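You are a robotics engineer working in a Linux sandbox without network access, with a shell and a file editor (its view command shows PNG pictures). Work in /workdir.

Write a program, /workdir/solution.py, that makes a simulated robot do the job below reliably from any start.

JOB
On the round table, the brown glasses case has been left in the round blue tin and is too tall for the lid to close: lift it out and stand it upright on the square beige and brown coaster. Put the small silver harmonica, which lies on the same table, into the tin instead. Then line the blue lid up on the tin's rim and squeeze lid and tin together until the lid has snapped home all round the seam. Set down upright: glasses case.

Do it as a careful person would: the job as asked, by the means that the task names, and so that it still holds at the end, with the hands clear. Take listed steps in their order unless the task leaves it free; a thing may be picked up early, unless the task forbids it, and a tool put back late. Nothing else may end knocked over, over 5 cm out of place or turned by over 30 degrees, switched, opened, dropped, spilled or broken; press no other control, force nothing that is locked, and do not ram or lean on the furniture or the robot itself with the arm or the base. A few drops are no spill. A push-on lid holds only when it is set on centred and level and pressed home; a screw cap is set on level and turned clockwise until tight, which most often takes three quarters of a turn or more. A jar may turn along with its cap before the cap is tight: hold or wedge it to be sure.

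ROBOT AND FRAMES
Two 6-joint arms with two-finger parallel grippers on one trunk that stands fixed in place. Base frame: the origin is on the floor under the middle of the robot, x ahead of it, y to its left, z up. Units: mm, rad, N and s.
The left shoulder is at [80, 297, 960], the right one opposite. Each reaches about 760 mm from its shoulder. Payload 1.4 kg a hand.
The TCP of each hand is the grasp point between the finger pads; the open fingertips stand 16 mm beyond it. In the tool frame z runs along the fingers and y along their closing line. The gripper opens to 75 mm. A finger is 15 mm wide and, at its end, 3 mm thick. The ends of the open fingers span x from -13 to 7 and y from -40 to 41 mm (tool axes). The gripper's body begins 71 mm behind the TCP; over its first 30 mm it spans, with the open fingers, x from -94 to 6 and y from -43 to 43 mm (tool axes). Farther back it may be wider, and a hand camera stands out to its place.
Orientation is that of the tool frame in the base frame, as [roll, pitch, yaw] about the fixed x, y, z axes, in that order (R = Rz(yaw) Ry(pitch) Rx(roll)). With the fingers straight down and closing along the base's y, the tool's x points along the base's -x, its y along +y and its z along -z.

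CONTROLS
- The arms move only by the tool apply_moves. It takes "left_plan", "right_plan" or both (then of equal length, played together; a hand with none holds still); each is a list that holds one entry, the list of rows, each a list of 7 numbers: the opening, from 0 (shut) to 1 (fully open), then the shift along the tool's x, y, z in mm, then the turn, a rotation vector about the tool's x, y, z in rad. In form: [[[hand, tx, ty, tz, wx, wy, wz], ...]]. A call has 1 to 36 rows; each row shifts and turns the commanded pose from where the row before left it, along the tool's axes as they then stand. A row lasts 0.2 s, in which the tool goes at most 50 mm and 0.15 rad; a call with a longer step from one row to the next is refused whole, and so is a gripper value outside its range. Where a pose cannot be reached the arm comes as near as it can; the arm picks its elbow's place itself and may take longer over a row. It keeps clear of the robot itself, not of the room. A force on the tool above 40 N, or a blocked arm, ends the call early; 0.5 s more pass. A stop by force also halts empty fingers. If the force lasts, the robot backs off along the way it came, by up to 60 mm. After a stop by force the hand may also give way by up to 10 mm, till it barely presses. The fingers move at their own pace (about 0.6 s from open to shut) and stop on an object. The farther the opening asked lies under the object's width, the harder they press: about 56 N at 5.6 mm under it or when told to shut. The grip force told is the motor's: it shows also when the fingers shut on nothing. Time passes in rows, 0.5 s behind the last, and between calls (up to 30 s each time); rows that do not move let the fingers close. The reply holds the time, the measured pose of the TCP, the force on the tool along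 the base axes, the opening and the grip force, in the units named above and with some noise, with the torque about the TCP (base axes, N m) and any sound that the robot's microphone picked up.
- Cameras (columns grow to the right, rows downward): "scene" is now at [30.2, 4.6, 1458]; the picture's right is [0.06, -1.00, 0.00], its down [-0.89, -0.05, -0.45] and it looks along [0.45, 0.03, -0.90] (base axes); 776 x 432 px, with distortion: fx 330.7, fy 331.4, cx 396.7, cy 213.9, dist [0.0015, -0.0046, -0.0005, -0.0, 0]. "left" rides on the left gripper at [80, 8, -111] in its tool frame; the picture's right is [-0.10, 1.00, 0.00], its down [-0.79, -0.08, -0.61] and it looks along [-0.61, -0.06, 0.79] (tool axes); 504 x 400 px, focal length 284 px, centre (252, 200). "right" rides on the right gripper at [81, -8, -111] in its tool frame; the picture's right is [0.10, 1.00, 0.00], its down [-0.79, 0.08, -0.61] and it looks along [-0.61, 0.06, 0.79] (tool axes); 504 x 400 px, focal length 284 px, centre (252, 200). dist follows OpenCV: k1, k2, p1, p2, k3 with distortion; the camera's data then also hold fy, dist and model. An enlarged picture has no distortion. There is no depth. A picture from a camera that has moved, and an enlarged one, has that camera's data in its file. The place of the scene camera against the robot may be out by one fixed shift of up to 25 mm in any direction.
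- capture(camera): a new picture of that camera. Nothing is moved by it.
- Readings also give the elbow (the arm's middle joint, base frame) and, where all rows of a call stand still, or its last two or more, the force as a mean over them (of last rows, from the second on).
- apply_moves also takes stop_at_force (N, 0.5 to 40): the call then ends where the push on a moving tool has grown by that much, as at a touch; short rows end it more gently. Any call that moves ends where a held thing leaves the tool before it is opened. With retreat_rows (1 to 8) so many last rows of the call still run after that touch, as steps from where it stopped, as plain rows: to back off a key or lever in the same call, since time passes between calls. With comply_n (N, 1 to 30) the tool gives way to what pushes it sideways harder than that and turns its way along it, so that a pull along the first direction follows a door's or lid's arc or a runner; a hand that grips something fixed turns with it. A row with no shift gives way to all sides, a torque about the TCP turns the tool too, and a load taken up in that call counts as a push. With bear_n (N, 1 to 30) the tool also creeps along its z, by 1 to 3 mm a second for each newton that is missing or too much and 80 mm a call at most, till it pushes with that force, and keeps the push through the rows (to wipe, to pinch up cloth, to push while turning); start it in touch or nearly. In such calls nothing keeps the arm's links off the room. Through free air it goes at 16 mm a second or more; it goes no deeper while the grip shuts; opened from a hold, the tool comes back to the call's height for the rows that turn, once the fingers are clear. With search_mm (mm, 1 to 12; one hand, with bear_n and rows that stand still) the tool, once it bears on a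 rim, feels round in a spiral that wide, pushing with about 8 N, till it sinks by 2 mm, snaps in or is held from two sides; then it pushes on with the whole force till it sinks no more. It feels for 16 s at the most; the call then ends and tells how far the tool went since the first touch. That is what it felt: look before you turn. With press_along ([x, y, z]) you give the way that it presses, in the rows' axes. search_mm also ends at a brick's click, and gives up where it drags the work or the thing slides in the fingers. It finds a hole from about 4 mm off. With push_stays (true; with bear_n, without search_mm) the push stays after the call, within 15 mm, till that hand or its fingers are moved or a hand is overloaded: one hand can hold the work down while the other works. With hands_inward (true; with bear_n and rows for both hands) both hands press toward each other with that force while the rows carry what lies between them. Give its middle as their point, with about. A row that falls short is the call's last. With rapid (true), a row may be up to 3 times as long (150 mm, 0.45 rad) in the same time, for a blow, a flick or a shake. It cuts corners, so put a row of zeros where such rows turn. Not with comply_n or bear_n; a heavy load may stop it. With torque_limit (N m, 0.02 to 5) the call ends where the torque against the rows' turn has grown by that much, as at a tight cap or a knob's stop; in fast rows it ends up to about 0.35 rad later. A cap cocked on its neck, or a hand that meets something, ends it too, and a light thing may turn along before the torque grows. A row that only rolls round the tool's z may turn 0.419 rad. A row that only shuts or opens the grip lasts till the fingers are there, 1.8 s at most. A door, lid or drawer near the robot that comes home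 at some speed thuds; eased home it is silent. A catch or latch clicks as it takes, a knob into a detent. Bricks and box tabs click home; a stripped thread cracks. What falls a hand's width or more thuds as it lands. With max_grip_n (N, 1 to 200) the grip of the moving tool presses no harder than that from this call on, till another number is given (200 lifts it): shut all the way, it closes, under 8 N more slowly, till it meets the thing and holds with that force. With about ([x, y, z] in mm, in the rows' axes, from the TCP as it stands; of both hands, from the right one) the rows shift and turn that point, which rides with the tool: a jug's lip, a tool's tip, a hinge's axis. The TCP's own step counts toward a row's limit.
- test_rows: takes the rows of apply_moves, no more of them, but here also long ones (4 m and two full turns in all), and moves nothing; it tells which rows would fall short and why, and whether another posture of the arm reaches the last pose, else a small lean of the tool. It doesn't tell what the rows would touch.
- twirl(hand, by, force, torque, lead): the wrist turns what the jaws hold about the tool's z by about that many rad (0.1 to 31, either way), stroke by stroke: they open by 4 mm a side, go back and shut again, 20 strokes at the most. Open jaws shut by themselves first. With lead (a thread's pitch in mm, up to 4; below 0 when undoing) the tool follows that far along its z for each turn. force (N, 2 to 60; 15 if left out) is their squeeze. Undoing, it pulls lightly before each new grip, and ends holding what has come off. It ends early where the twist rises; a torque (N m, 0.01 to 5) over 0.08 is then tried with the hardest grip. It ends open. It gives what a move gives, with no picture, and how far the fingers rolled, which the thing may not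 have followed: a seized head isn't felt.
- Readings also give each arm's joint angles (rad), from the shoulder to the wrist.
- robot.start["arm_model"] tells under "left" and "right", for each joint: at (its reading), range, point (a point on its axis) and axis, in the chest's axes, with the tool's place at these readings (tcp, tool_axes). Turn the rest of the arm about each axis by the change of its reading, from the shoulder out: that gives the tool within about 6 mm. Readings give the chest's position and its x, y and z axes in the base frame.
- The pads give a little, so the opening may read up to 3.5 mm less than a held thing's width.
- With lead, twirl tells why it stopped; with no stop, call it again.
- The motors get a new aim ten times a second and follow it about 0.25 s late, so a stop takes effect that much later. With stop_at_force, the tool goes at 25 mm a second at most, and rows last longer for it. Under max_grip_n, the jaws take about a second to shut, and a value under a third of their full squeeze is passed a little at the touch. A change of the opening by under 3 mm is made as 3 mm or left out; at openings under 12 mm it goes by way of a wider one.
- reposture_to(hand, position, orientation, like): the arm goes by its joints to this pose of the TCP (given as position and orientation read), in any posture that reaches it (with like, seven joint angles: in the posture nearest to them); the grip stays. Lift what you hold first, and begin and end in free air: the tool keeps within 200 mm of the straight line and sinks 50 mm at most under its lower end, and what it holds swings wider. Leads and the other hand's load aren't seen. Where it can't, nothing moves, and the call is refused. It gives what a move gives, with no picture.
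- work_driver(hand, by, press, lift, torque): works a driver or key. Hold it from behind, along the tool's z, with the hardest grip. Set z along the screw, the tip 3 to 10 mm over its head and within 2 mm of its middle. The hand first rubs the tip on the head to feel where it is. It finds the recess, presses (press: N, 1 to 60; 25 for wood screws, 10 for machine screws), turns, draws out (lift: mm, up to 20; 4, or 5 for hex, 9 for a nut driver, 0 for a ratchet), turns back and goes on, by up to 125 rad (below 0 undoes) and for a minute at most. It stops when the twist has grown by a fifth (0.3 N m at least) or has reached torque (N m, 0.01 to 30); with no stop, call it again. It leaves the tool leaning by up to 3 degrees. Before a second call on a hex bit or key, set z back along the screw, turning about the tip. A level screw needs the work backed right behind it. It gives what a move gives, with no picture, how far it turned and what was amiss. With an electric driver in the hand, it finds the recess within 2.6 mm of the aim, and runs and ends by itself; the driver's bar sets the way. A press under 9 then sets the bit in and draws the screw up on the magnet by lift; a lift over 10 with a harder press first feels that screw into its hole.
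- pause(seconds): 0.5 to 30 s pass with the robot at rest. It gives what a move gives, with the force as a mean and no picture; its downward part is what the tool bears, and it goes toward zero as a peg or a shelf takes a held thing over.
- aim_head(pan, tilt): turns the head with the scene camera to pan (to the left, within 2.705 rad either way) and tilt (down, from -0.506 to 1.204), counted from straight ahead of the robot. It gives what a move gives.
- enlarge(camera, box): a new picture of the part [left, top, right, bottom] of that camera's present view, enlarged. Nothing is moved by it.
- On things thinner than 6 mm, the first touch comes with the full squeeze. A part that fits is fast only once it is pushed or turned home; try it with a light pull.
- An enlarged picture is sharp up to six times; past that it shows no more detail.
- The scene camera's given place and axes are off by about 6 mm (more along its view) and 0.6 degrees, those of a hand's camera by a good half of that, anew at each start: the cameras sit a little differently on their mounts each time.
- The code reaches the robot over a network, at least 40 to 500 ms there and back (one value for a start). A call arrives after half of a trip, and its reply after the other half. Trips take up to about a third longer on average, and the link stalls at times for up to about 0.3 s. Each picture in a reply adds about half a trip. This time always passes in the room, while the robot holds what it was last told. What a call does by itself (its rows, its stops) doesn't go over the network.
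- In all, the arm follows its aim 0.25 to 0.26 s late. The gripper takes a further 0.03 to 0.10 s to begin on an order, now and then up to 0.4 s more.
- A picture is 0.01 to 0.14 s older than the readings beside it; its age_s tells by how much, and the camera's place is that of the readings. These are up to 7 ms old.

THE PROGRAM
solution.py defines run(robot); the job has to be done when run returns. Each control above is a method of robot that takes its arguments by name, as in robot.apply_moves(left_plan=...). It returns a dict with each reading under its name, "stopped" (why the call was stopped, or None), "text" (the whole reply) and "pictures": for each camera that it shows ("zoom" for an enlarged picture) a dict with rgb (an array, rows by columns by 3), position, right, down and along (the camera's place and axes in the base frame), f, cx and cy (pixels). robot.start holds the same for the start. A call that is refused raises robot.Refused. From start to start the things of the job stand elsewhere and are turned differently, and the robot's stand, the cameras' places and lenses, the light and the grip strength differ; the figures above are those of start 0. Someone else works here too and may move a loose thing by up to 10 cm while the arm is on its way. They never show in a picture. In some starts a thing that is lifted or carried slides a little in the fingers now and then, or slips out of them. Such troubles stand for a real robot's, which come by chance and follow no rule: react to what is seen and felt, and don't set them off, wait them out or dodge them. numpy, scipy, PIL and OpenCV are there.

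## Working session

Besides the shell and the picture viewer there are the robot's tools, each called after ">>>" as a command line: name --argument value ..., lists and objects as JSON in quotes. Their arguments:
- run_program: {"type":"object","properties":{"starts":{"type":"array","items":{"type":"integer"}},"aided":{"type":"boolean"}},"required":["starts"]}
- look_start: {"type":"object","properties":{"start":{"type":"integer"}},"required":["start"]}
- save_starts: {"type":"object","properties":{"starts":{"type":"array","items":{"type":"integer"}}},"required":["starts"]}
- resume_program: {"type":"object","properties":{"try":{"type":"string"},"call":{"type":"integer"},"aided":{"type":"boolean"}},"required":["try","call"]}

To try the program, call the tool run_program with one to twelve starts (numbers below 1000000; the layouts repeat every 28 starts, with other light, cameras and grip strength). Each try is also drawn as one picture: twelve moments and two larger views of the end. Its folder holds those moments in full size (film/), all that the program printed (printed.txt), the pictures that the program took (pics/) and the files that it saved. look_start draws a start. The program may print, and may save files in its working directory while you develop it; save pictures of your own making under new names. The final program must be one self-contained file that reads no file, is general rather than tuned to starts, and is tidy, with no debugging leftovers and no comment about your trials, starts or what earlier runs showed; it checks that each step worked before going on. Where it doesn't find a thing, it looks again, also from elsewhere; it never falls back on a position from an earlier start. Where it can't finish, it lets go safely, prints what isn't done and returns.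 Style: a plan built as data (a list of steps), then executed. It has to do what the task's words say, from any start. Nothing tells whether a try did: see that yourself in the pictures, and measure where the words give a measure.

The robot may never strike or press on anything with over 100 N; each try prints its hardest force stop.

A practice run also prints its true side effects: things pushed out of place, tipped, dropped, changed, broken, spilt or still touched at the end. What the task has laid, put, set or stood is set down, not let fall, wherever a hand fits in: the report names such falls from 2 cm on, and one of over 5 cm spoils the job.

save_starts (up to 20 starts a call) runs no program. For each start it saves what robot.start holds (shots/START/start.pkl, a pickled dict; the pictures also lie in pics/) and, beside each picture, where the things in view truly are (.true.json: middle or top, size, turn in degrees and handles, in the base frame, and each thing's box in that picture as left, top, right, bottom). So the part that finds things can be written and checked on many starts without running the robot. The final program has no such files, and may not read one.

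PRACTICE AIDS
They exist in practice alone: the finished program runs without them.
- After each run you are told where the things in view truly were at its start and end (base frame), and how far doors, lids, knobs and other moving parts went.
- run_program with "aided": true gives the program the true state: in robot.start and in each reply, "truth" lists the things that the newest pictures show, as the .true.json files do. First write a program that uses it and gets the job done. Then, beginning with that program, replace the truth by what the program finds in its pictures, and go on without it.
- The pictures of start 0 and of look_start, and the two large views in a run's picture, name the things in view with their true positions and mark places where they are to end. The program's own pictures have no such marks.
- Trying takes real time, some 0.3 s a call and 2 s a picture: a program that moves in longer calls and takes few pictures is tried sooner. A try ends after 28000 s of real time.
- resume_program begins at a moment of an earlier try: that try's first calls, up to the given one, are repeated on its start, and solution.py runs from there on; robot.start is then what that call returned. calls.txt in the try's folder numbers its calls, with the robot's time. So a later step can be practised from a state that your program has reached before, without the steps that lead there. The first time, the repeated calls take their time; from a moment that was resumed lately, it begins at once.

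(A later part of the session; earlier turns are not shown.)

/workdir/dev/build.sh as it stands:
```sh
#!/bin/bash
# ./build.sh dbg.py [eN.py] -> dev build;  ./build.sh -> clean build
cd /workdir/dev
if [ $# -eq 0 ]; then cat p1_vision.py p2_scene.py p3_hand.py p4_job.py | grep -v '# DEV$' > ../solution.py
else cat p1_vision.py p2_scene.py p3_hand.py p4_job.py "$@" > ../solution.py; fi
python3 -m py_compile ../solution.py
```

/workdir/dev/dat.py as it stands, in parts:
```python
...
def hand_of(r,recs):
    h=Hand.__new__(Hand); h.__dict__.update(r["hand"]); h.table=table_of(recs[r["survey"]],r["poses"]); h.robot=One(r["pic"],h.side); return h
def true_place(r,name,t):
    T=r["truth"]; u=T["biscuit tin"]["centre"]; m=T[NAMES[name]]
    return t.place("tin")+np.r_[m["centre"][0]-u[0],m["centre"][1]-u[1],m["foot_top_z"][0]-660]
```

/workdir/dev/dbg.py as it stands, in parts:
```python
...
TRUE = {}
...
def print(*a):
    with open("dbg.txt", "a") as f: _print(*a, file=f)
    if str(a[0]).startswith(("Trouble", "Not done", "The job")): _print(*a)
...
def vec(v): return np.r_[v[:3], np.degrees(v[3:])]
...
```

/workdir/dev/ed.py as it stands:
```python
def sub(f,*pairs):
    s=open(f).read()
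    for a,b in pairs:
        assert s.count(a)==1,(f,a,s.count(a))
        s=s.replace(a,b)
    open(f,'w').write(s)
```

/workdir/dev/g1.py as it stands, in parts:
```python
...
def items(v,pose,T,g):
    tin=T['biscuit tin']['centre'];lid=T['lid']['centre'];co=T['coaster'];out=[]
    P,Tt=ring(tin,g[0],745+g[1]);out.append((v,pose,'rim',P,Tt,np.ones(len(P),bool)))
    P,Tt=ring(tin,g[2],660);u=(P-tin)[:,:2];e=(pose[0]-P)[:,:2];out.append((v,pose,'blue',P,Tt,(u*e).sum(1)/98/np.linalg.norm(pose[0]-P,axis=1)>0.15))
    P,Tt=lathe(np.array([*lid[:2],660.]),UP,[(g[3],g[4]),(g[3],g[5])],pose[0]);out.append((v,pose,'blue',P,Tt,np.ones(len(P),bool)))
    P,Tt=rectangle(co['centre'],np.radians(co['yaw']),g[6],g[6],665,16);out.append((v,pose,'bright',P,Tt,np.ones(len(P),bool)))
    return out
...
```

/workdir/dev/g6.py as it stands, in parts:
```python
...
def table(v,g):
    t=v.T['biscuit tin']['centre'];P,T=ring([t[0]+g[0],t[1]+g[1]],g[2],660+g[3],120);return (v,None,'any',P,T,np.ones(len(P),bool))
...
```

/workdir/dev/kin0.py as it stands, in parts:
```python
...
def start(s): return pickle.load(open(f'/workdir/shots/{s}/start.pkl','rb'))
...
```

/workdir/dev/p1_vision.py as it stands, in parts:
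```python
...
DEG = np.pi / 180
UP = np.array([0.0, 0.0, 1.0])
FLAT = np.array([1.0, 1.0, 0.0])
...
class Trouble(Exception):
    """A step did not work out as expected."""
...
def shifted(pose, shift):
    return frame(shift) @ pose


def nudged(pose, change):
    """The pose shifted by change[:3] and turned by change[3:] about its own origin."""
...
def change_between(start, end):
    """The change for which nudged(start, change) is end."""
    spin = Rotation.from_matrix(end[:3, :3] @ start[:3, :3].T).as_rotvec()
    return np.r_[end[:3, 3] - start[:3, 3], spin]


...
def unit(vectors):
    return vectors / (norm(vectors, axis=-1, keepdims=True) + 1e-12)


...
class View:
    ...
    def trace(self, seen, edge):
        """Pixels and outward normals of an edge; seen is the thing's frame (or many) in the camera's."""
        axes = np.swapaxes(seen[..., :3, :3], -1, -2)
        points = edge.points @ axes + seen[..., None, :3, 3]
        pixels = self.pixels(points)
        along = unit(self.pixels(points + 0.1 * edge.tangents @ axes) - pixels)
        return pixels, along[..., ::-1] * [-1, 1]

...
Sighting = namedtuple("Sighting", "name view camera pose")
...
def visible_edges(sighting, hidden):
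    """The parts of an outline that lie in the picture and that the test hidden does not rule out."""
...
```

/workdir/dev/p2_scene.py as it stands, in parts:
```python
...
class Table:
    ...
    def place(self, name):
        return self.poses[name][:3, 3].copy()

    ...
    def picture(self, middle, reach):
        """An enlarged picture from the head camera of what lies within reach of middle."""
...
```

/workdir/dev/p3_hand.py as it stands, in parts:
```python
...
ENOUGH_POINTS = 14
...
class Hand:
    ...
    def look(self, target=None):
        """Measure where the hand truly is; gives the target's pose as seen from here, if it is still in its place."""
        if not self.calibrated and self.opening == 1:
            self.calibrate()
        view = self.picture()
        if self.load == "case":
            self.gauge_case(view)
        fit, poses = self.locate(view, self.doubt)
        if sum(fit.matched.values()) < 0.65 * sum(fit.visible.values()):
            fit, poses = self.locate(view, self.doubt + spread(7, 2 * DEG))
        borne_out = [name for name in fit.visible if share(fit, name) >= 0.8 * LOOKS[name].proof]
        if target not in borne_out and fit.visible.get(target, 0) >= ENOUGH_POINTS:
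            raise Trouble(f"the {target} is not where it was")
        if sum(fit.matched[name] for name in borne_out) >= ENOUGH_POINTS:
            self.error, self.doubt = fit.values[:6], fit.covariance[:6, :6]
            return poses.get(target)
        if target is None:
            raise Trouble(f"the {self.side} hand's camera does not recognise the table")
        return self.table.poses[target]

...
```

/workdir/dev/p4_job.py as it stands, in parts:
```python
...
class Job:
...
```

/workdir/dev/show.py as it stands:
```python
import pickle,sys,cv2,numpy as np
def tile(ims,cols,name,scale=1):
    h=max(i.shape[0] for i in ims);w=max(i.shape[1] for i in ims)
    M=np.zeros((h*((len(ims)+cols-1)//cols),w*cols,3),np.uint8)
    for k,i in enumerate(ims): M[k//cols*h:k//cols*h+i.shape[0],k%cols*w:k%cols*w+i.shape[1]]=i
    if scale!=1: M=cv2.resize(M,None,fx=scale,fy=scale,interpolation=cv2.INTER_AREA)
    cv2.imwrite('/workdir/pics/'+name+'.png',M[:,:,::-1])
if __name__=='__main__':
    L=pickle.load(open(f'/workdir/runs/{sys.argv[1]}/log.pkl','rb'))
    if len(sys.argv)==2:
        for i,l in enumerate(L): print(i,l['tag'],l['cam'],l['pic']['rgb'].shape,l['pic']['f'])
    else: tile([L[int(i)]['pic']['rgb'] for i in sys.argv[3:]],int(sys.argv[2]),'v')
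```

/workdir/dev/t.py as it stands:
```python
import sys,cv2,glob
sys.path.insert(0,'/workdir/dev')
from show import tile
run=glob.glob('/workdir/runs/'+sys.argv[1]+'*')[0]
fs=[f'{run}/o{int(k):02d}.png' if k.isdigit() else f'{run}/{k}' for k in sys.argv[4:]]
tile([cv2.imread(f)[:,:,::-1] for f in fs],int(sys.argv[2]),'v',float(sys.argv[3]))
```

```bash
cd /workdir/dev && sed -n 31,60p ../runs/021_start38/dbg.txt | cut -c1-200; python3 t.py 021_start38 3 1 14 15 20 21 22 16
```

```text
Next: stand the glasses case on the coaster
PICK case left cost 32 gap 74 [440.5 221.5 733.6 -88.3  30.    0. ] off [ 4.  -0.  58.9] goal [0. 0. 5.] 180 twist 0 leeway [177.6 231.4   1.4] [ 83.  233.4  -0.4]
 look#17 l [436.4 227.  821.  -87.8  29.6   0.1] err [ 11.3 -15.6  10.9  -0.3  -0.2  -3.6] tin46/47 har20/22 coa12/13 lid25/30 tab25/32 cas35/35
 look#18 l [439.8 221.4 793.5 -89.1  29.9  -0.4] err [ 11.3 -15.   11.3  -0.3  -0.3  -3.9] tin45/46 har19/22 coa3/3 lid15/19 tab10/17 cas36/38
 look#19 l [441.9 221.1 734.7 -88.9  30.3  -0.2] err [ 11.6 -16.1  11.6  -0.5  -0.2  -3.9] cas30/36 tin29/33
    gripped gap 43.4 grip change [ 2.5  0.   0.2 -0.   0.4  0. ]
    case slide -4.9
    case slide 2.8
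 look#20 l [571.7 110.2 853.2  -1.2  29.8   2.3] err [ 13.5 -10.3   3.4   1.9   1.2  -3.8] tab11/12 coa2/12
 look#21 l [570.9 110.1 854.8  -1.   29.3   2.5] err [ 12.7 -10.4   5.    2.2   1.8  -3.6] tab9/12 coa3/7
    case slide 3.0
 look#22 l [561.3 114.9 777.1  -0.7  28.9   2.6] err [  8.7 -11.    6.3   1.9   1.2  -4.2] tab8/11 tin12/12 coa10/10
    case slide 2.9
 look#23 l [566.7 105.7 779.   -0.3  29.7   0.4] err [ 7.9 -9.2  6.4  2.1  1.5 -4.1] tab7/11 tin9/9 coa16/16
    case slide 2.8
 look#24 l [570.1 103.4 750.8  -0.8  30.3  -0.1] err [ 7.8 -8.7  6.7  2.1  1.6 -4. ] tab8/9 tin8/8 coa16/18
SURVEY#25 tin [437.4 214.9 670.7] lid [ -41.4 -209.6    0. ] -0 coa [ 134.3 -110.8    0. ] -0 cas [ 137.3 -111.7    5. ] 178 har [ -90.  -243.2   17. ] 120 missing []
   TRUE tin [430. 230. 660.] lid [ -40. -210.    0.] 90/0 coa [ 135. -110.    0.] 90/0 cas [ 137. -111.    5.] 180/0 har [ -89. -244.   16.] -60/4
Next: lay the harmonica in the tin
PICK harmonica left cost 11 gap 58 [341.7 -18.4 709.  -60.2  10.   -0. ] off [11.4 -0.  21.3] goal [0. 0. 4.] 150 twist 0 leeway [123.3  91.1   0.1] [170.1 139.5   0.2]
 look#26 l [349.1 -15.6 763.1 -59.8  11.    1.8] err [12.3 -3.4  6.7  1.8  0.4 -3.6] tab20/20 lid39/40 har31/36
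 look#27 l [341.4 -18.1 739.4 -60.6   9.9  -0.3] err [12.8 -3.3  6.9  2.   0.4 -3.7] tab16/16 lid31/33 har33/36
 look#28 l [341.  -18.5 710.  -60.6   9.6  -0.2] err [13.2 -3.3  7.1  2.   0.6 -4.1] tab13/14 lid24/27 har30/36
    gripped gap 28.1 grip change [-0.1  0.   0.9  0.  -0.4 -0. ]
 look#29 l [424.  209.3 828.4 -29.9  10.5  -2.2] err [  8.8 -12.5  10.1   0.3   1.2  -4.3] tab20/23 lid38/38 tin36/38 cas5/10
 look#30 l [428.1 219.5 737.5 -29.7   8.6  -0.9] err [  9.3 -12.7  11.   -0.    1.4  -4.2] tab5/10 lid10/10 tin27/31 cas0/2
 look#31 l [428.6 219.8 712.4 -30.    9.7   0.3] err [  9.6 -12.9  11.    0.1   1.2  -4. ] tab3/4 lid2/2 tin18/18
SURVEY#32 tin [437.6 215.  670.7] lid [ -41.6 -209.6    0. ] -0 coa [ 134.1 -110.8    0. ] -0 cas [ 137.1 -111.7    5. ] 178 har [1.2 3.  4. ] 152 missing []
   TRUE tin [430. 230. 660.] lid [ -40. -210.    0.] 90/0 coa [ 135. -110.    0.] 90/0 cas [ 137. -111.    5.] 180/0 har [6. 0. 4.] -29/0
Next: line the lid up and press it home
```

View /workdir/pics/v.png

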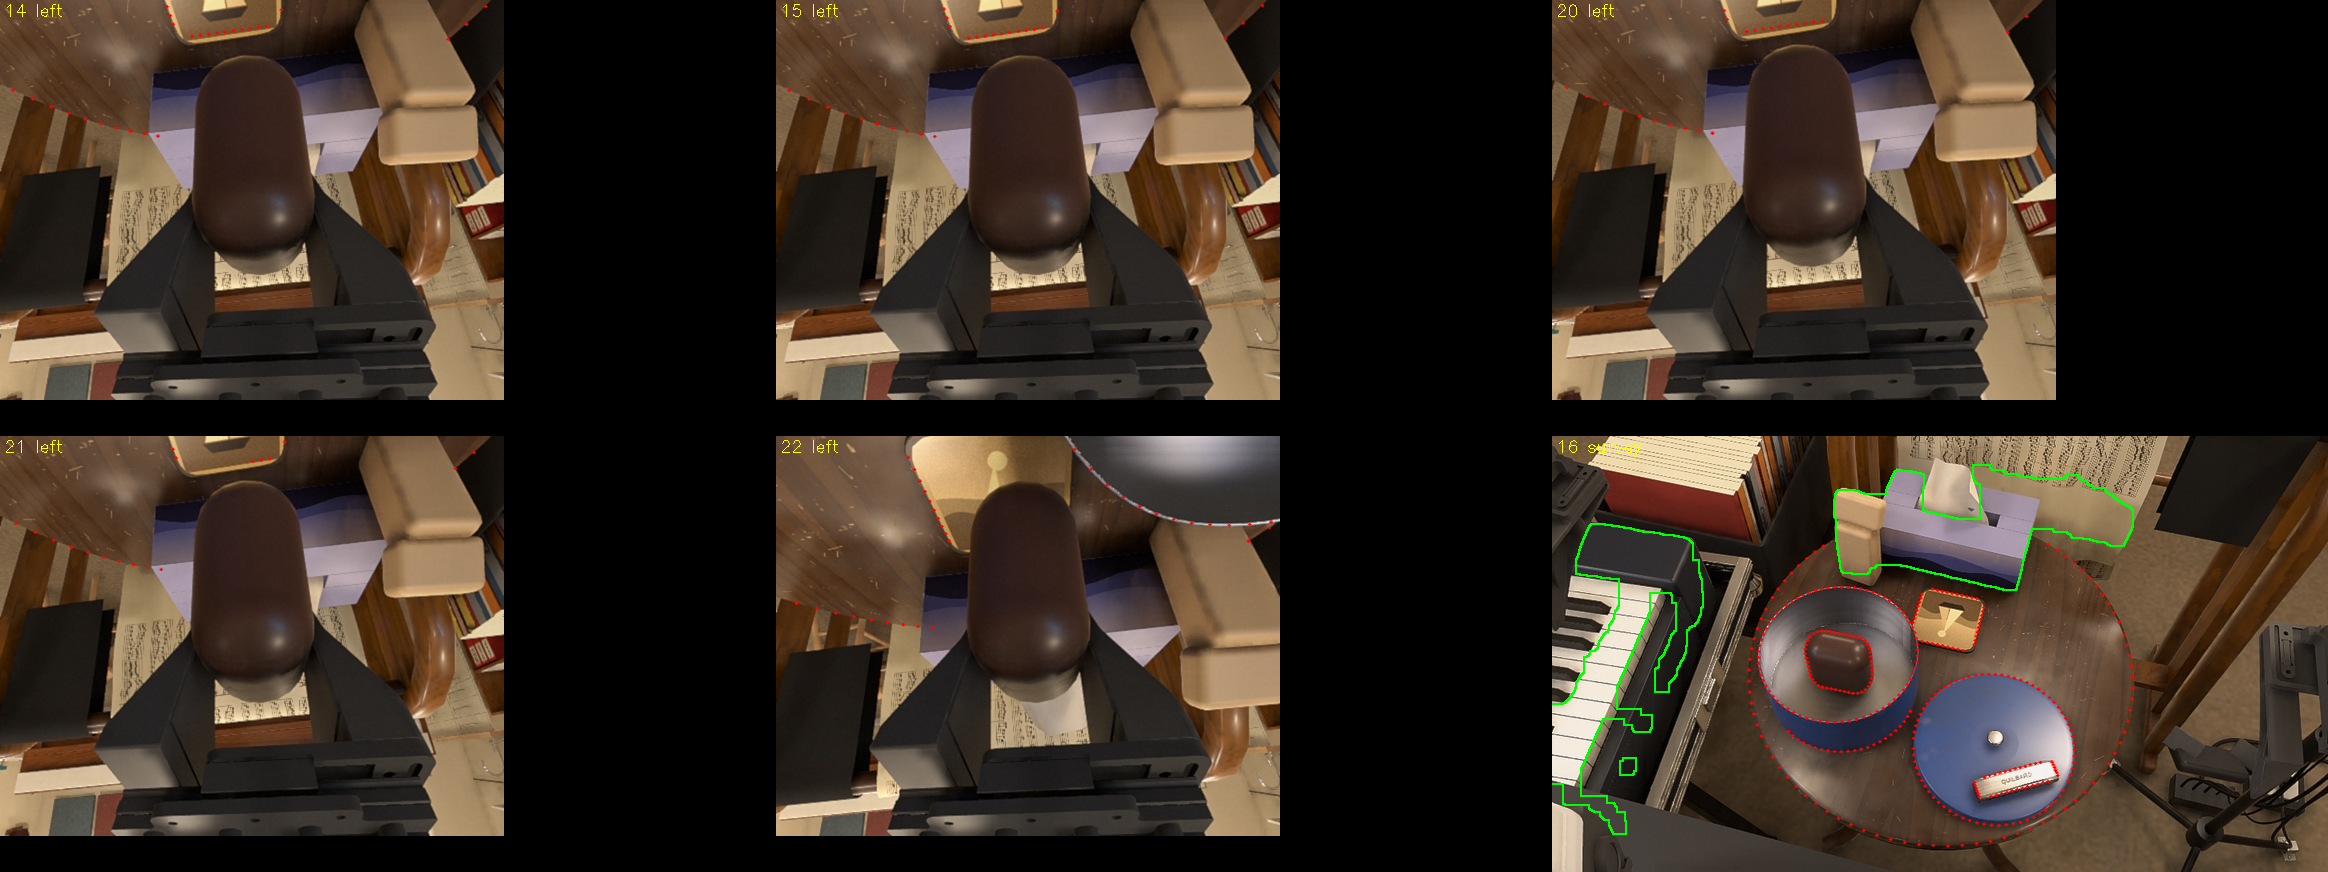

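```bash
cd /workdir/dev && cat mkdata.py dat.py v2.py; ls data | wc -l
```

```text
import sys,glob,pickle,os,copy,tempfile,numpy as np
from multiprocessing import Pool
def one(d):
    L=pickle.load(open(d+"/log.pkl","rb")); S=pickle.load(open(d+"/start.pkl","rb"))
    src=open(d+"/solution.py").read().split("# ======== dev harness")[0]
    G={}; exec(compile(src,"sol","exec"),G)
    class R:
        start=S; n=0
        class Refused(Exception): pass
        def __getattr__(s,name):
            def call(**k):
                n,_,r,T=L[s.n]; assert n==name,(d,s.n,n,name); s.n+=1; return r
            return call
    rob=R(); recs=[]
    H,J=G["Hand"],G["Job"]
    H.debug=lambda *a,**k:None; G["print"]=lambda *a:None
    def rep(job,missing):
        t=job.table
        pics=[]; k=rob.n-1
        while L[k][0]=="enlarge": pics.insert(0,L[k][2]["pictures"]["zoom"]); k-=1
        recs.append(dict(kind="survey",call=rob.n,poses=dict(t.poses),camera=t.camera,pics=pics,overview=t.overview.rgb,truth=L[rob.n-1][3],lens=t.lens))
    J.report=rep
    look=H.look
    def l(h,target=None):
        if not h.calibrated and h.opening==1: h.calibrate()
        rec=dict(kind="look",call=rob.n+1,target=target,hand={k:copy.copy(v) for k,v in h.__dict__.items() if k not in("robot","table")},poses=dict(h.table.poses),camera=h.table.camera,pic=L[rob.n][2]["pictures"][h.side],truth=L[rob.n][3],survey=max(i for i,r in enumerate(recs) if r["kind"]=="survey"))
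        rec["hand"]["reply"]={k:v for k,v in h.reply.items() if k not in("pictures","truth")}
        recs.append(rec); rec["result"]="trouble"
        rec["result"]=look(h,target); rec["error"]=h.error
        return rec["result"]
    H.look=l
    try: G["run"](rob)
    except Exception as e: print(d,"stopped",repr(e)[:100])
    pickle.dump(recs,open("data/"+d.split("/")[-1]+".pkl","wb")); return d[-12:],len(recs),rob.n==len(L)
if __name__=="__main__":
    ds=[d for run in sys.argv[1:] for d in sorted(glob.glob(f"/workdir/runs/{int(run):03d}_start*"))]
    with Pool(os.cpu_count()) as p: print(p.map(one,ds,1))
import glob,pickle,os,sys
os.environ["OMP_NUM_THREADS"]=os.environ["OPENBLAS_NUM_THREADS"]="1"
exec("".join(l for f in ("p1_vision.py","p2_scene.py","p3_hand.py","p4_job.py") for l in open("/workdir/dev/"+f) if not l.rstrip().endswith("# DEV")))
np.set_printoptions(precision=2, suppress=True, linewidth=200)
NAMES = {"tin": "biscuit tin", "lid": "lid", "coaster": "coaster", "case": "glasses case", "harmonica": "harmonica"}
def files(pat="*"): return sorted(glob.glob(f"/workdir/dev/data/{pat}.pkl"))
def table_of(s,poses=None):
    t=Table.__new__(Table); t.poses=dict(s["poses"]); t.camera=s["camera"]; t.lens=s["lens"]; t.overview=View(s["pics"][0]); t.free_width=None; t.map_clutter()
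    if poses: t.poses=dict(poses)
    return t
class One:
    def __init__(s,pic,side): s.r={"pictures":{side:pic}}
    def capture(s,**k): return s.r
def hand_of(r,recs):
    h=Hand.__new__(Hand); h.__dict__.update(r["hand"]); h.table=table_of(recs[r["survey"]],r["poses"]); h.robot=One(r["pic"],h.side); return h
def true_place(r,name,t):
    T=r["truth"]; u=T["biscuit tin"]["centre"]; m=T[NAMES[name]]
    return t.place("tin")+np.r_[m["centre"][0]-u[0],m["centre"][1]-u[1],m["foot_top_z"][0]-660]
from dat import *
import collections
from multiprocessing import Pool
def one(f):
    recs=pickle.load(open(f,"rb")); out=[]
    for r in recs:
        if r["kind"]=="look":
            h=hand_of(r,recs); h.__dict__.setdefault("holds_firmly",False); h.__dict__.setdefault("sounds",[])
            fits=[]; H=Hand
            global refine
            try: p=h.look(r["target"]); res=h.error
            except Trouble as t: res=str(t)
            old=r.get("error") if not isinstance(r["result"],str) else "trouble"
            if isinstance(res,str) or isinstance(old,str) or norm((res-old)[:3])>3:
                out.append(f"{f[-16:]} c{r['call']} {r['target']} old {old if isinstance(old,str) else old*[1,1,1,57,57,57]} new {res if isinstance(res,str) else res*[1,1,1,57,57,57]}")
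    return out
with Pool(2) as p:
    for o in p.imap(one,files(sys.argv[1])): 
        for l in o: print(l)
40
```

```bash
cd /workdir/dev && time python3 mkdata.py 21 && cat > v5.py <<'E'
from dat import *
recs=pickle.load(open("data/021_start38.pkl","rb"))
ims=[]
for r in recs:
    if r["kind"]=="look" and r["target"]=="coaster":
        h=hand_of(r,recs); view=h.picture()
        print(r["call"], "prior", h.error*[1,1,1,57,57,57], np.sqrt(np.diag(h.doubt))*[1,1,1,57,57,57])
        im=np.ascontiguousarray(cv2.resize(view.rgb[:120,130:330],None,fx=4,fy=4,interpolation=cv2.INTER_CUBIC))
        for err,col in ((h.error,(255,0,0)),(np.r_[8.7,-11,6.3,np.radians([1.9,1.2,-4.2])],(0,255,0))):
            s=Sighting("coaster",view,nudged(h.reading,err)@h.mount,h.table.poses["coaster"])
            for e in visible_edges(s,None):
                for u,v in view.trace(inv(s.camera)@s.pose,e)[0]: cv2.circle(im,(int((u-130+.5)*4),int((v+.5)*4)),3,col,-1)
        ims.append(im)
cv2.imwrite("../pics/v.png",np.vstack([np.hstack(ims[:2]),np.hstack(ims[2:4])])[:,:,::-1])
E
python3 v5.py
```

```text
[('/021_start37', 27, True), ('/021_start38', 34, True), ('/021_start39', 22, True), ('/021_start40', 28, True), ('/021_start41', 28, True), ('/021_start61', 39, True)]
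58 prior [ 16.48 -21.38  10.96  -0.54  -0.22  -3.74] [5.97 5.98 5.81 1.3  1.3  1.44]
84 prior [ 16.94 -20.94  11.27  -0.49  -0.24  -3.85] [6.03 6.04 5.88 1.31 1.31 1.44]
86 prior [ 17.06 -20.8   11.24  -0.49  -0.24  -3.85] [6.44 6.45 6.3  1.42 1.42 1.54]
88 prior [  8.38 -11.24   6.09   1.91   1.2   -4.17] [2.91 2.38 2.42 0.68 0.96 1.01]
91 prior [ 7.81 -9.34  6.33  2.09  1.45 -4.04] [2.56 2.28 1.71 0.67 0.82 0.84]
real	0m54.554s
user	1m32.594s
sys	0m1.451s
```

View /workdir/pics/v.png

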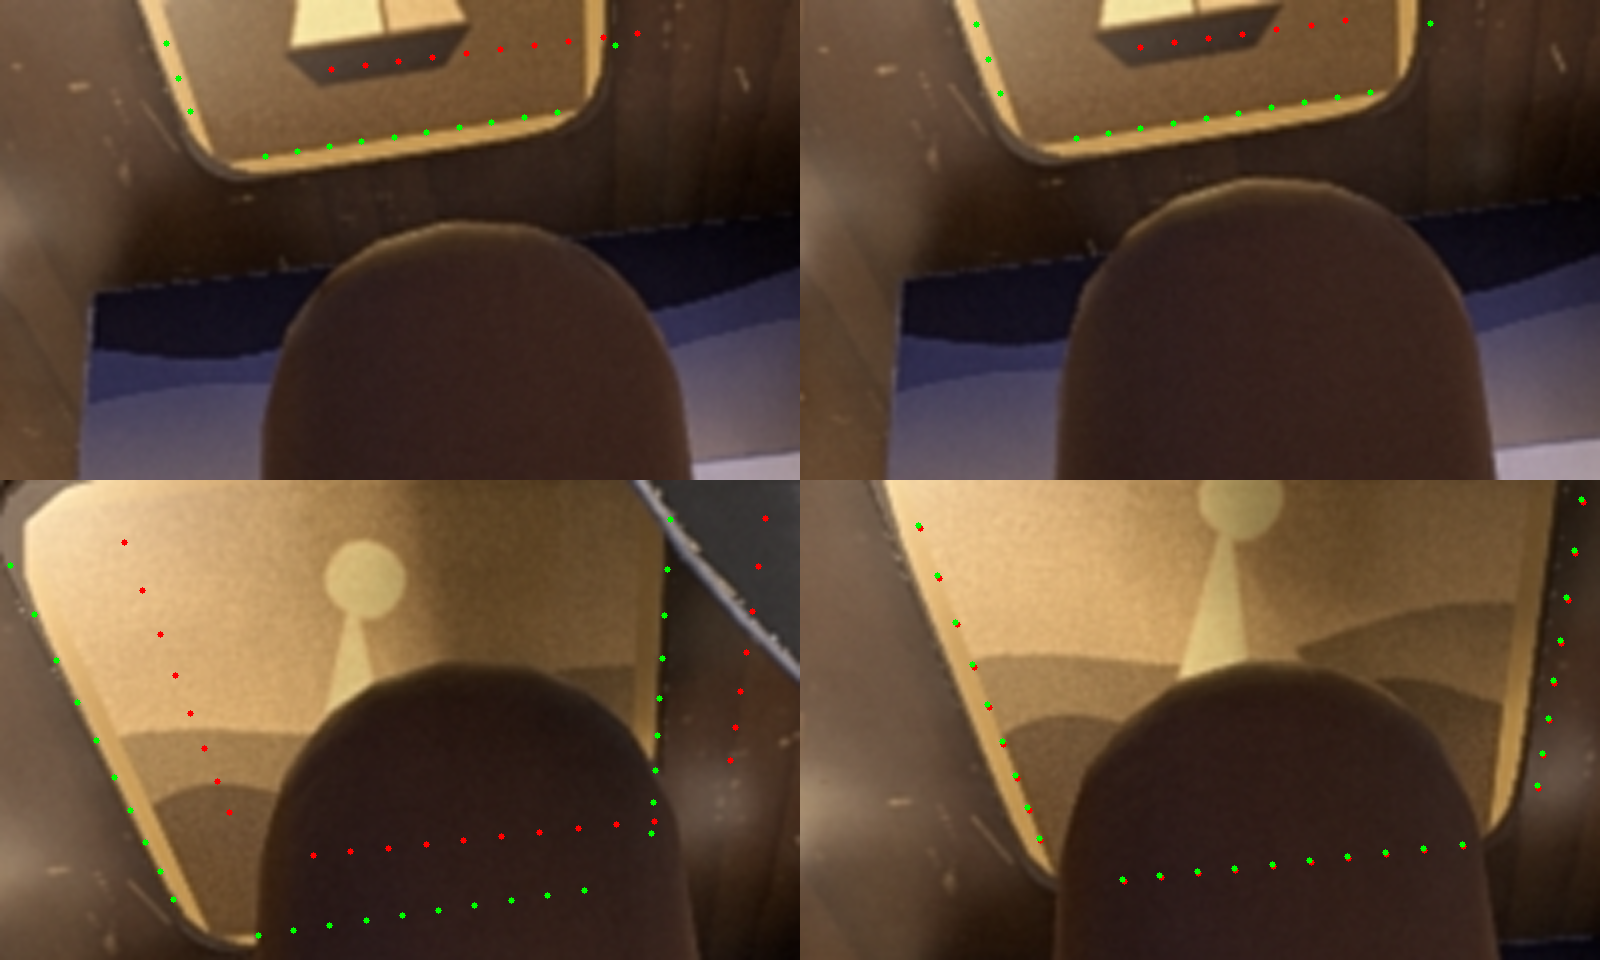

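```bash
cd /workdir/dev && python3 - <<'E'
from ed import sub
sub("p3_hand.py",
("""        if target not in borne_out and fit.visible.get(target, 0) >= ENOUGH_POINTS:
            raise Trouble(f"the {target} is not where it was")
        if sum(fit.matched[name] for name in borne_out) >= ENOUGH_POINTS:
""","""        located = sum(fit.matched[name] for name in borne_out) >= ENOUGH_POINTS
        if target not in borne_out and fit.visible.get(target, 0) >= (1 if located else 2) * ENOUGH_POINTS:
            raise Trouble(f"the {target} is not where it was")
        if located:
"""))
E
sed -i 's/t.free_width=None; t.map_clutter()/t.free_width=None; t.lid_has_snapped=False; t.map_clutter()/' dat.py
time python3 v2.py "*" | grep -v "case slide"
```

```text
a/013_start2.pkl c22 harmonica old trouble new the harmonica is not where it was
a/013_start2.pkl c96 coaster old trouble new the coaster is not where it was
a/013_start2.pkl c114 case old trouble new the case is not where it was
a/013_start2.pkl c123 case old trouble new the case is not where it was
a/013_start2.pkl c132 case old trouble new the case is not where it was
a/013_start2.pkl c141 case old trouble new the case is not where it was
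a/013_start2.pkl c150 case old trouble new the case is not where it was
a/013_start2.pkl c159 case old trouble new the case is not where it was
a/013_start2.pkl c168 case old trouble new the case is not where it was
a/013_start2.pkl c177 case old trouble new the case is not where it was
a/013_start2.pkl c186 case old trouble new the case is not where it was
a/013_start2.pkl c195 case old trouble new the case is not where it was
a/013_start5.pkl c29 harmonica old trouble new [ 10.84 -11.36  44.7    2.65  -2.49  -4.33]
a/013_start6.pkl c52 case old trouble new [13.06 10.01 18.2   0.43  0.47 -3.22]
/014_start11.pkl c22 harmonica old trouble new [ 5.34  2.77 -2.77  3.57  1.48  3.88]
/014_start11.pkl c81 case old trouble new the case is not where it was
/018_start10.pkl c22 harmonica old trouble new the harmonica is not where it was
a/018_start5.pkl c24 harmonica old trouble new [-0.14 -4.26 37.97  2.95 -3.26 -3.98]
a/018_start6.pkl c22 harmonica old trouble new the harmonica is not where it was
/019_start16.pkl c22 harmonica old trouble new the harmonica is not where it was
/019_start23.pkl c24 harmonica old trouble new the harmonica is not where it was
/020_start30.pkl c22 harmonica old trouble new the harmonica is not where it was
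/020_start32.pkl c22 harmonica old trouble new the harmonica is not where it was
/020_start35.pkl c22 harmonica old trouble new the harmonica is not where it was
/021_start38.pkl c58 coaster old trouble new [ 16.48 -21.38  10.96  -0.54  -0.22  -3.74]
real	3m29.612s
user	6m22.626s
sys	0m20.149s
```

```bash
cd /workdir/dev && cat > v6.py <<'E'
from dat import *
for f,c in (("013_start5",29),("014_start11",22),("018_start5",24),("013_start6",52)):
    recs=pickle.load(open(f"data/{f}.pkl","rb"))
    for r in recs:
        if r["kind"]=="look" and r["call"]==c:
            h=hand_of(r,recs); n=r["target"]
            print(f,n,"map",h.table.place(n),"true",true_place(r,n,h.table), "prior", h.error)
            p=h.look(n); print("   seen",p[:3,3],h.error)
E
python3 v6.py
```

```text
013_start5 harmonica map [681.57   8.12 677.11] true [682.88   8.49 677.11] prior [-7.55 -6.14 22.62  0.03 -0.01 -0.05]
   seen [681.28   7.71 677.11] [ 10.84 -11.36  44.7    0.05  -0.04  -0.08]
014_start11 harmonica map [580.76 -13.27 664.  ] true [560.2  48.7 664. ] prior [ 5.34  2.77 -2.77  0.06  0.03  0.07]
   seen [580.76 -13.27 664.  ] [ 5.34  2.77 -2.77  0.06  0.03  0.07]
018_start5 harmonica map [681.5    8.11 676.7 ] true [682.86   8.47 676.7 ] prior [-2.12 -0.94 26.1   0.03 -0.03 -0.06]
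   seen [680.81  10.26 676.7 ] [-0.14 -4.26 37.97  0.05 -0.06 -0.07]
013_start6 case map [441.86 240.29 681.8 ] true [440.98 239.31 681.8 ] prior [12.41  9.66 17.28  0.01  0.01 -0.06]
   seen [440.85 239.11 681.8 ] [13.06 10.01 18.2   0.01  0.01 -0.06]
```

```bash
cd /workdir/dev && grep -n -B6 -A3 "harmonica is not where" ../runs/014_start11/dbg.txt | cut -c1-200; python3 - <<'E'
import glob,re,collections
# per pick: the visible counts of the target and of other landmarks at the last look
rows=collections.defaultdict(list)
for f in sorted(glob.glob("/workdir/runs/0[12][0189]_start*/dbg.txt")):
    L=open(f).read().split("\n"); cur=None; looks=[]
    for l in L:
        if l.startswith("PICK"): cur=l.split()[1]; looks=[]
        elif l.startswith(" look") and cur: looks.append({a:(int(b),int(c)) for a,b,c in re.findall(r"([a-z]{3})(\d+)/(\d+)",l)})
        elif "gripped" in l and cur:
            k=cur[:3]
            rows[cur].append((max(x.get(k,(0,0))[1] for x in looks[1:] or looks), max(sum(v[0] for n,v in x.items() if n!=k) for x in looks[1:] or looks),f[14:25])); cur=None
for k,v in rows.items(): print(k,len(v),sorted(v)[:6],sorted(v,key=lambda x:x[1])[:8])
E
```

```text
4- look#2 l [426.8 169.5 908.1 -15.8 -11.7   2.2] err [ 0.3 -2.4  3.9  3.6  1.5  3.9] tab28/30 lid50/50 cas20/31 coa40/40 tin36/38
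5-    calibrated True [ 4.4  0.7 -4.6 -0.1 -0.  -0. ]
6- look#3 r [302.6 -10.8 902.5  47.8  -9.8   3.2] err [-5.5  1.1 -0.8  2.2  1.  -1.2] tab43/44 lid57/57 har15/15 cas14/15 coa30/36 tin30/30
7-Next: bring the harmonica within reach of the hand at the tin
8-PICK harmonica left cost 111 gap 58.0 [566.9  -7.2 683.1 -23.7  40.   -0. ] off [15.1 -0.  19.1] goal [ 0.  58.  17.5] 180 strain [457.5   0.1]
9- look#4 l [577.7  -5.8 760.4 -22.2  40.7  -1.6] err [ 2.7  1.  -6.6  2.4  3.1  5. ] har3/28 tab14/14
10:Trouble: the harmonica is not where it was
11-SURVEY#5 tin [375.2 274.7 664. ] lid [ -41.5 -209.6    0. ] 0 coa [ 134.3 -110.7    0. ] -0 cas [0.8 0.6 4. ] 90 har [ 182.6 -228.2    0. ] 155 missing []
12-   TRUE tin [380. 280. 660.] lid [ -40. -210.    0.] 90/0 coa [ 135. -110.    0.] 90/0 cas [0. 0. 4.] 90/0 har [ 185. -226.    0.] 155/0
13-Next: bring the harmonica within reach of the hand at the tin
harmonica 63 [(35, 38, '020_start33'), (35, 65, '018_start12'), (36, 11, '018_start11'), (36, 11, '019_start20'), (36, 11, '020_start27'), (36, 12, '021_start39')] [(36, 11, '018_start11'), (36, 11, '019_start20'), (36, 11, '020_start27'), (36, 12, '021_start39'), (36, 14, '018_start11'), (36, 15, '018_start11'), (36, 20, '021_start41'), (36, 21, '019_start17')]
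case 33 [(36, 30, '021_start61'), (36, 41, '021_start41'), (36, 87, '020_start28'), (37, 97, '021_start38'), (38, 32, '019_start16'), (38, 84, '019_start18')] [(43, 23, '018_start12'), (36, 30, '021_start61'), (38, 32, '019_start16'), (44, 40, '018_start6/'), (36, 41, '021_start41'), (48, 52, '018_start11'), (48, 54, '021_start39'), (48, 76, '020_start25')]
lid 39 [(37, 10, '020_start36'), (37, 39, '019_start26'), (38, 13, '018_start12'), (38, 15, '020_start32'), (38, 42, '018_start11'), (38, 52, '020_start36')] [(37, 10, '020_start36'), (38, 13, '018_start12'), (38, 15, '020_start32'), (42, 18, '020_start31'), (40, 29, '019_start22'), (40, 29, '020_start33'), (42, 30, '019_start18'), (41, 32, '018_start10')]
```

```bash
cd /workdir/dev && cat > f1.py <<'E'

# ---- fault injection, chosen by the start's head pan reading
import os
_seat = Job.seat_lid
TRIES = [0]
MODE = int(re.findall(r"start(\d+)", os.getcwd() + " start0")[0]) % 4
def seat(job, hand, goal):
    TRIES[0] += 1
    tin = job.table.poses["tin"]
    ahead = -unit(FLAT * (tin @ goal @ inv(hand.grip))[:3, 0]); side = np.cross(UP, ahead)
    mode = FORCE_MODE(job)
    off = {0: side * 12 if TRIES[0] <= 4 else 0 * side, 1: ahead * 14 if TRIES[0] == 1 else 0 * side,
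           2: side * 7 if TRIES[0] == 1 else 0 * side, 3: -ahead * 12 if TRIES[0] == 1 else 0 * side}[mode]
    bad = inv(tin) @ shifted(tin @ goal, off)
    ok = _seat(job, hand, bad)
    true_off = change_between(job.table.poses["tin"] @ goal, hand.pose @ hand.grip)
    real = job.table.lid_has_snapped or (norm(true_off[:2]) < 5 and true_off[2] < 7 and norm(true_off[3:5]) < 3 * DEG)
    print("Trouble (injected) mode", mode, "try", TRIES[0], "ok", ok, "real", real, vec(true_off))
    return True if mode in (2, 3) and TRIES[0] == 1 else real
def FORCE_MODE(job):
    x, y = TRUE["biscuit tin"]["centre"][:2]
    return {(430, 230): 0, (380, 280): 1, (480, 230): 2}.get((int(round(x, -1)), int(round(y, -1))), 3)
Job.seat_lid = seat
E
./build.sh dbg.py f1.py; grep -h "TRUE tin" ../runs/0[12][0189]_start*/dbg.txt | cut -c1-30 | sort | uniq -c; for s in 0 1 2 3 4 6 7 8; do echo $s $(grep -h -m1 "TRUE tin" ../runs/01*_start$s/dbg.txt | head -1| cut -c1-30); done
```

```text
     10    TRUE tin [380. 230. 660.] l
     31    TRUE tin [380. 280. 660.] l
     62    TRUE tin [430. 230. 660.] l
      9    TRUE tin [430. 280. 660.] l
      1    TRUE tin [431. 279. 660.] l
      1    TRUE tin [480. 230. 660.] c
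     35    TRUE tin [480. 230. 660.] l
      1    TRUE tin [480. 280. 660.] c
     36    TRUE tin [480. 280. 660.] l
      2    TRUE tin [482. 230. 660.] l
0
1
2 TRUE tin [380. 280. 660.] l
3 TRUE tin [430. 230. 660.] l
4 TRUE tin [430. 230. 660.] l
6 TRUE tin [430. 230. 660.] l
7 TRUE tin [430. 230. 660.] l
8 TRUE tin [480. 230. 660.] cgrep: ../runs/01*_start0/dbg.txt: No such file or directory
grep: ../runs/01*_start1/dbg.txt: No such file or directory
```

```bash
cd /workdir/dev && sed -i '/^import os$/d;/^MODE = /d' f1.py && ./build.sh dbg.py f1.py; grep -l "TRUE tin \[380. 230\|TRUE tin \[430. 280" ../runs/0[12][0189]_start*/dbg.txt
```

```text
../runs/019_start22/dbg.txt
../runs/019_start23/dbg.txt
../runs/020_start27/dbg.txt
../runs/020_start29/dbg.txt
```

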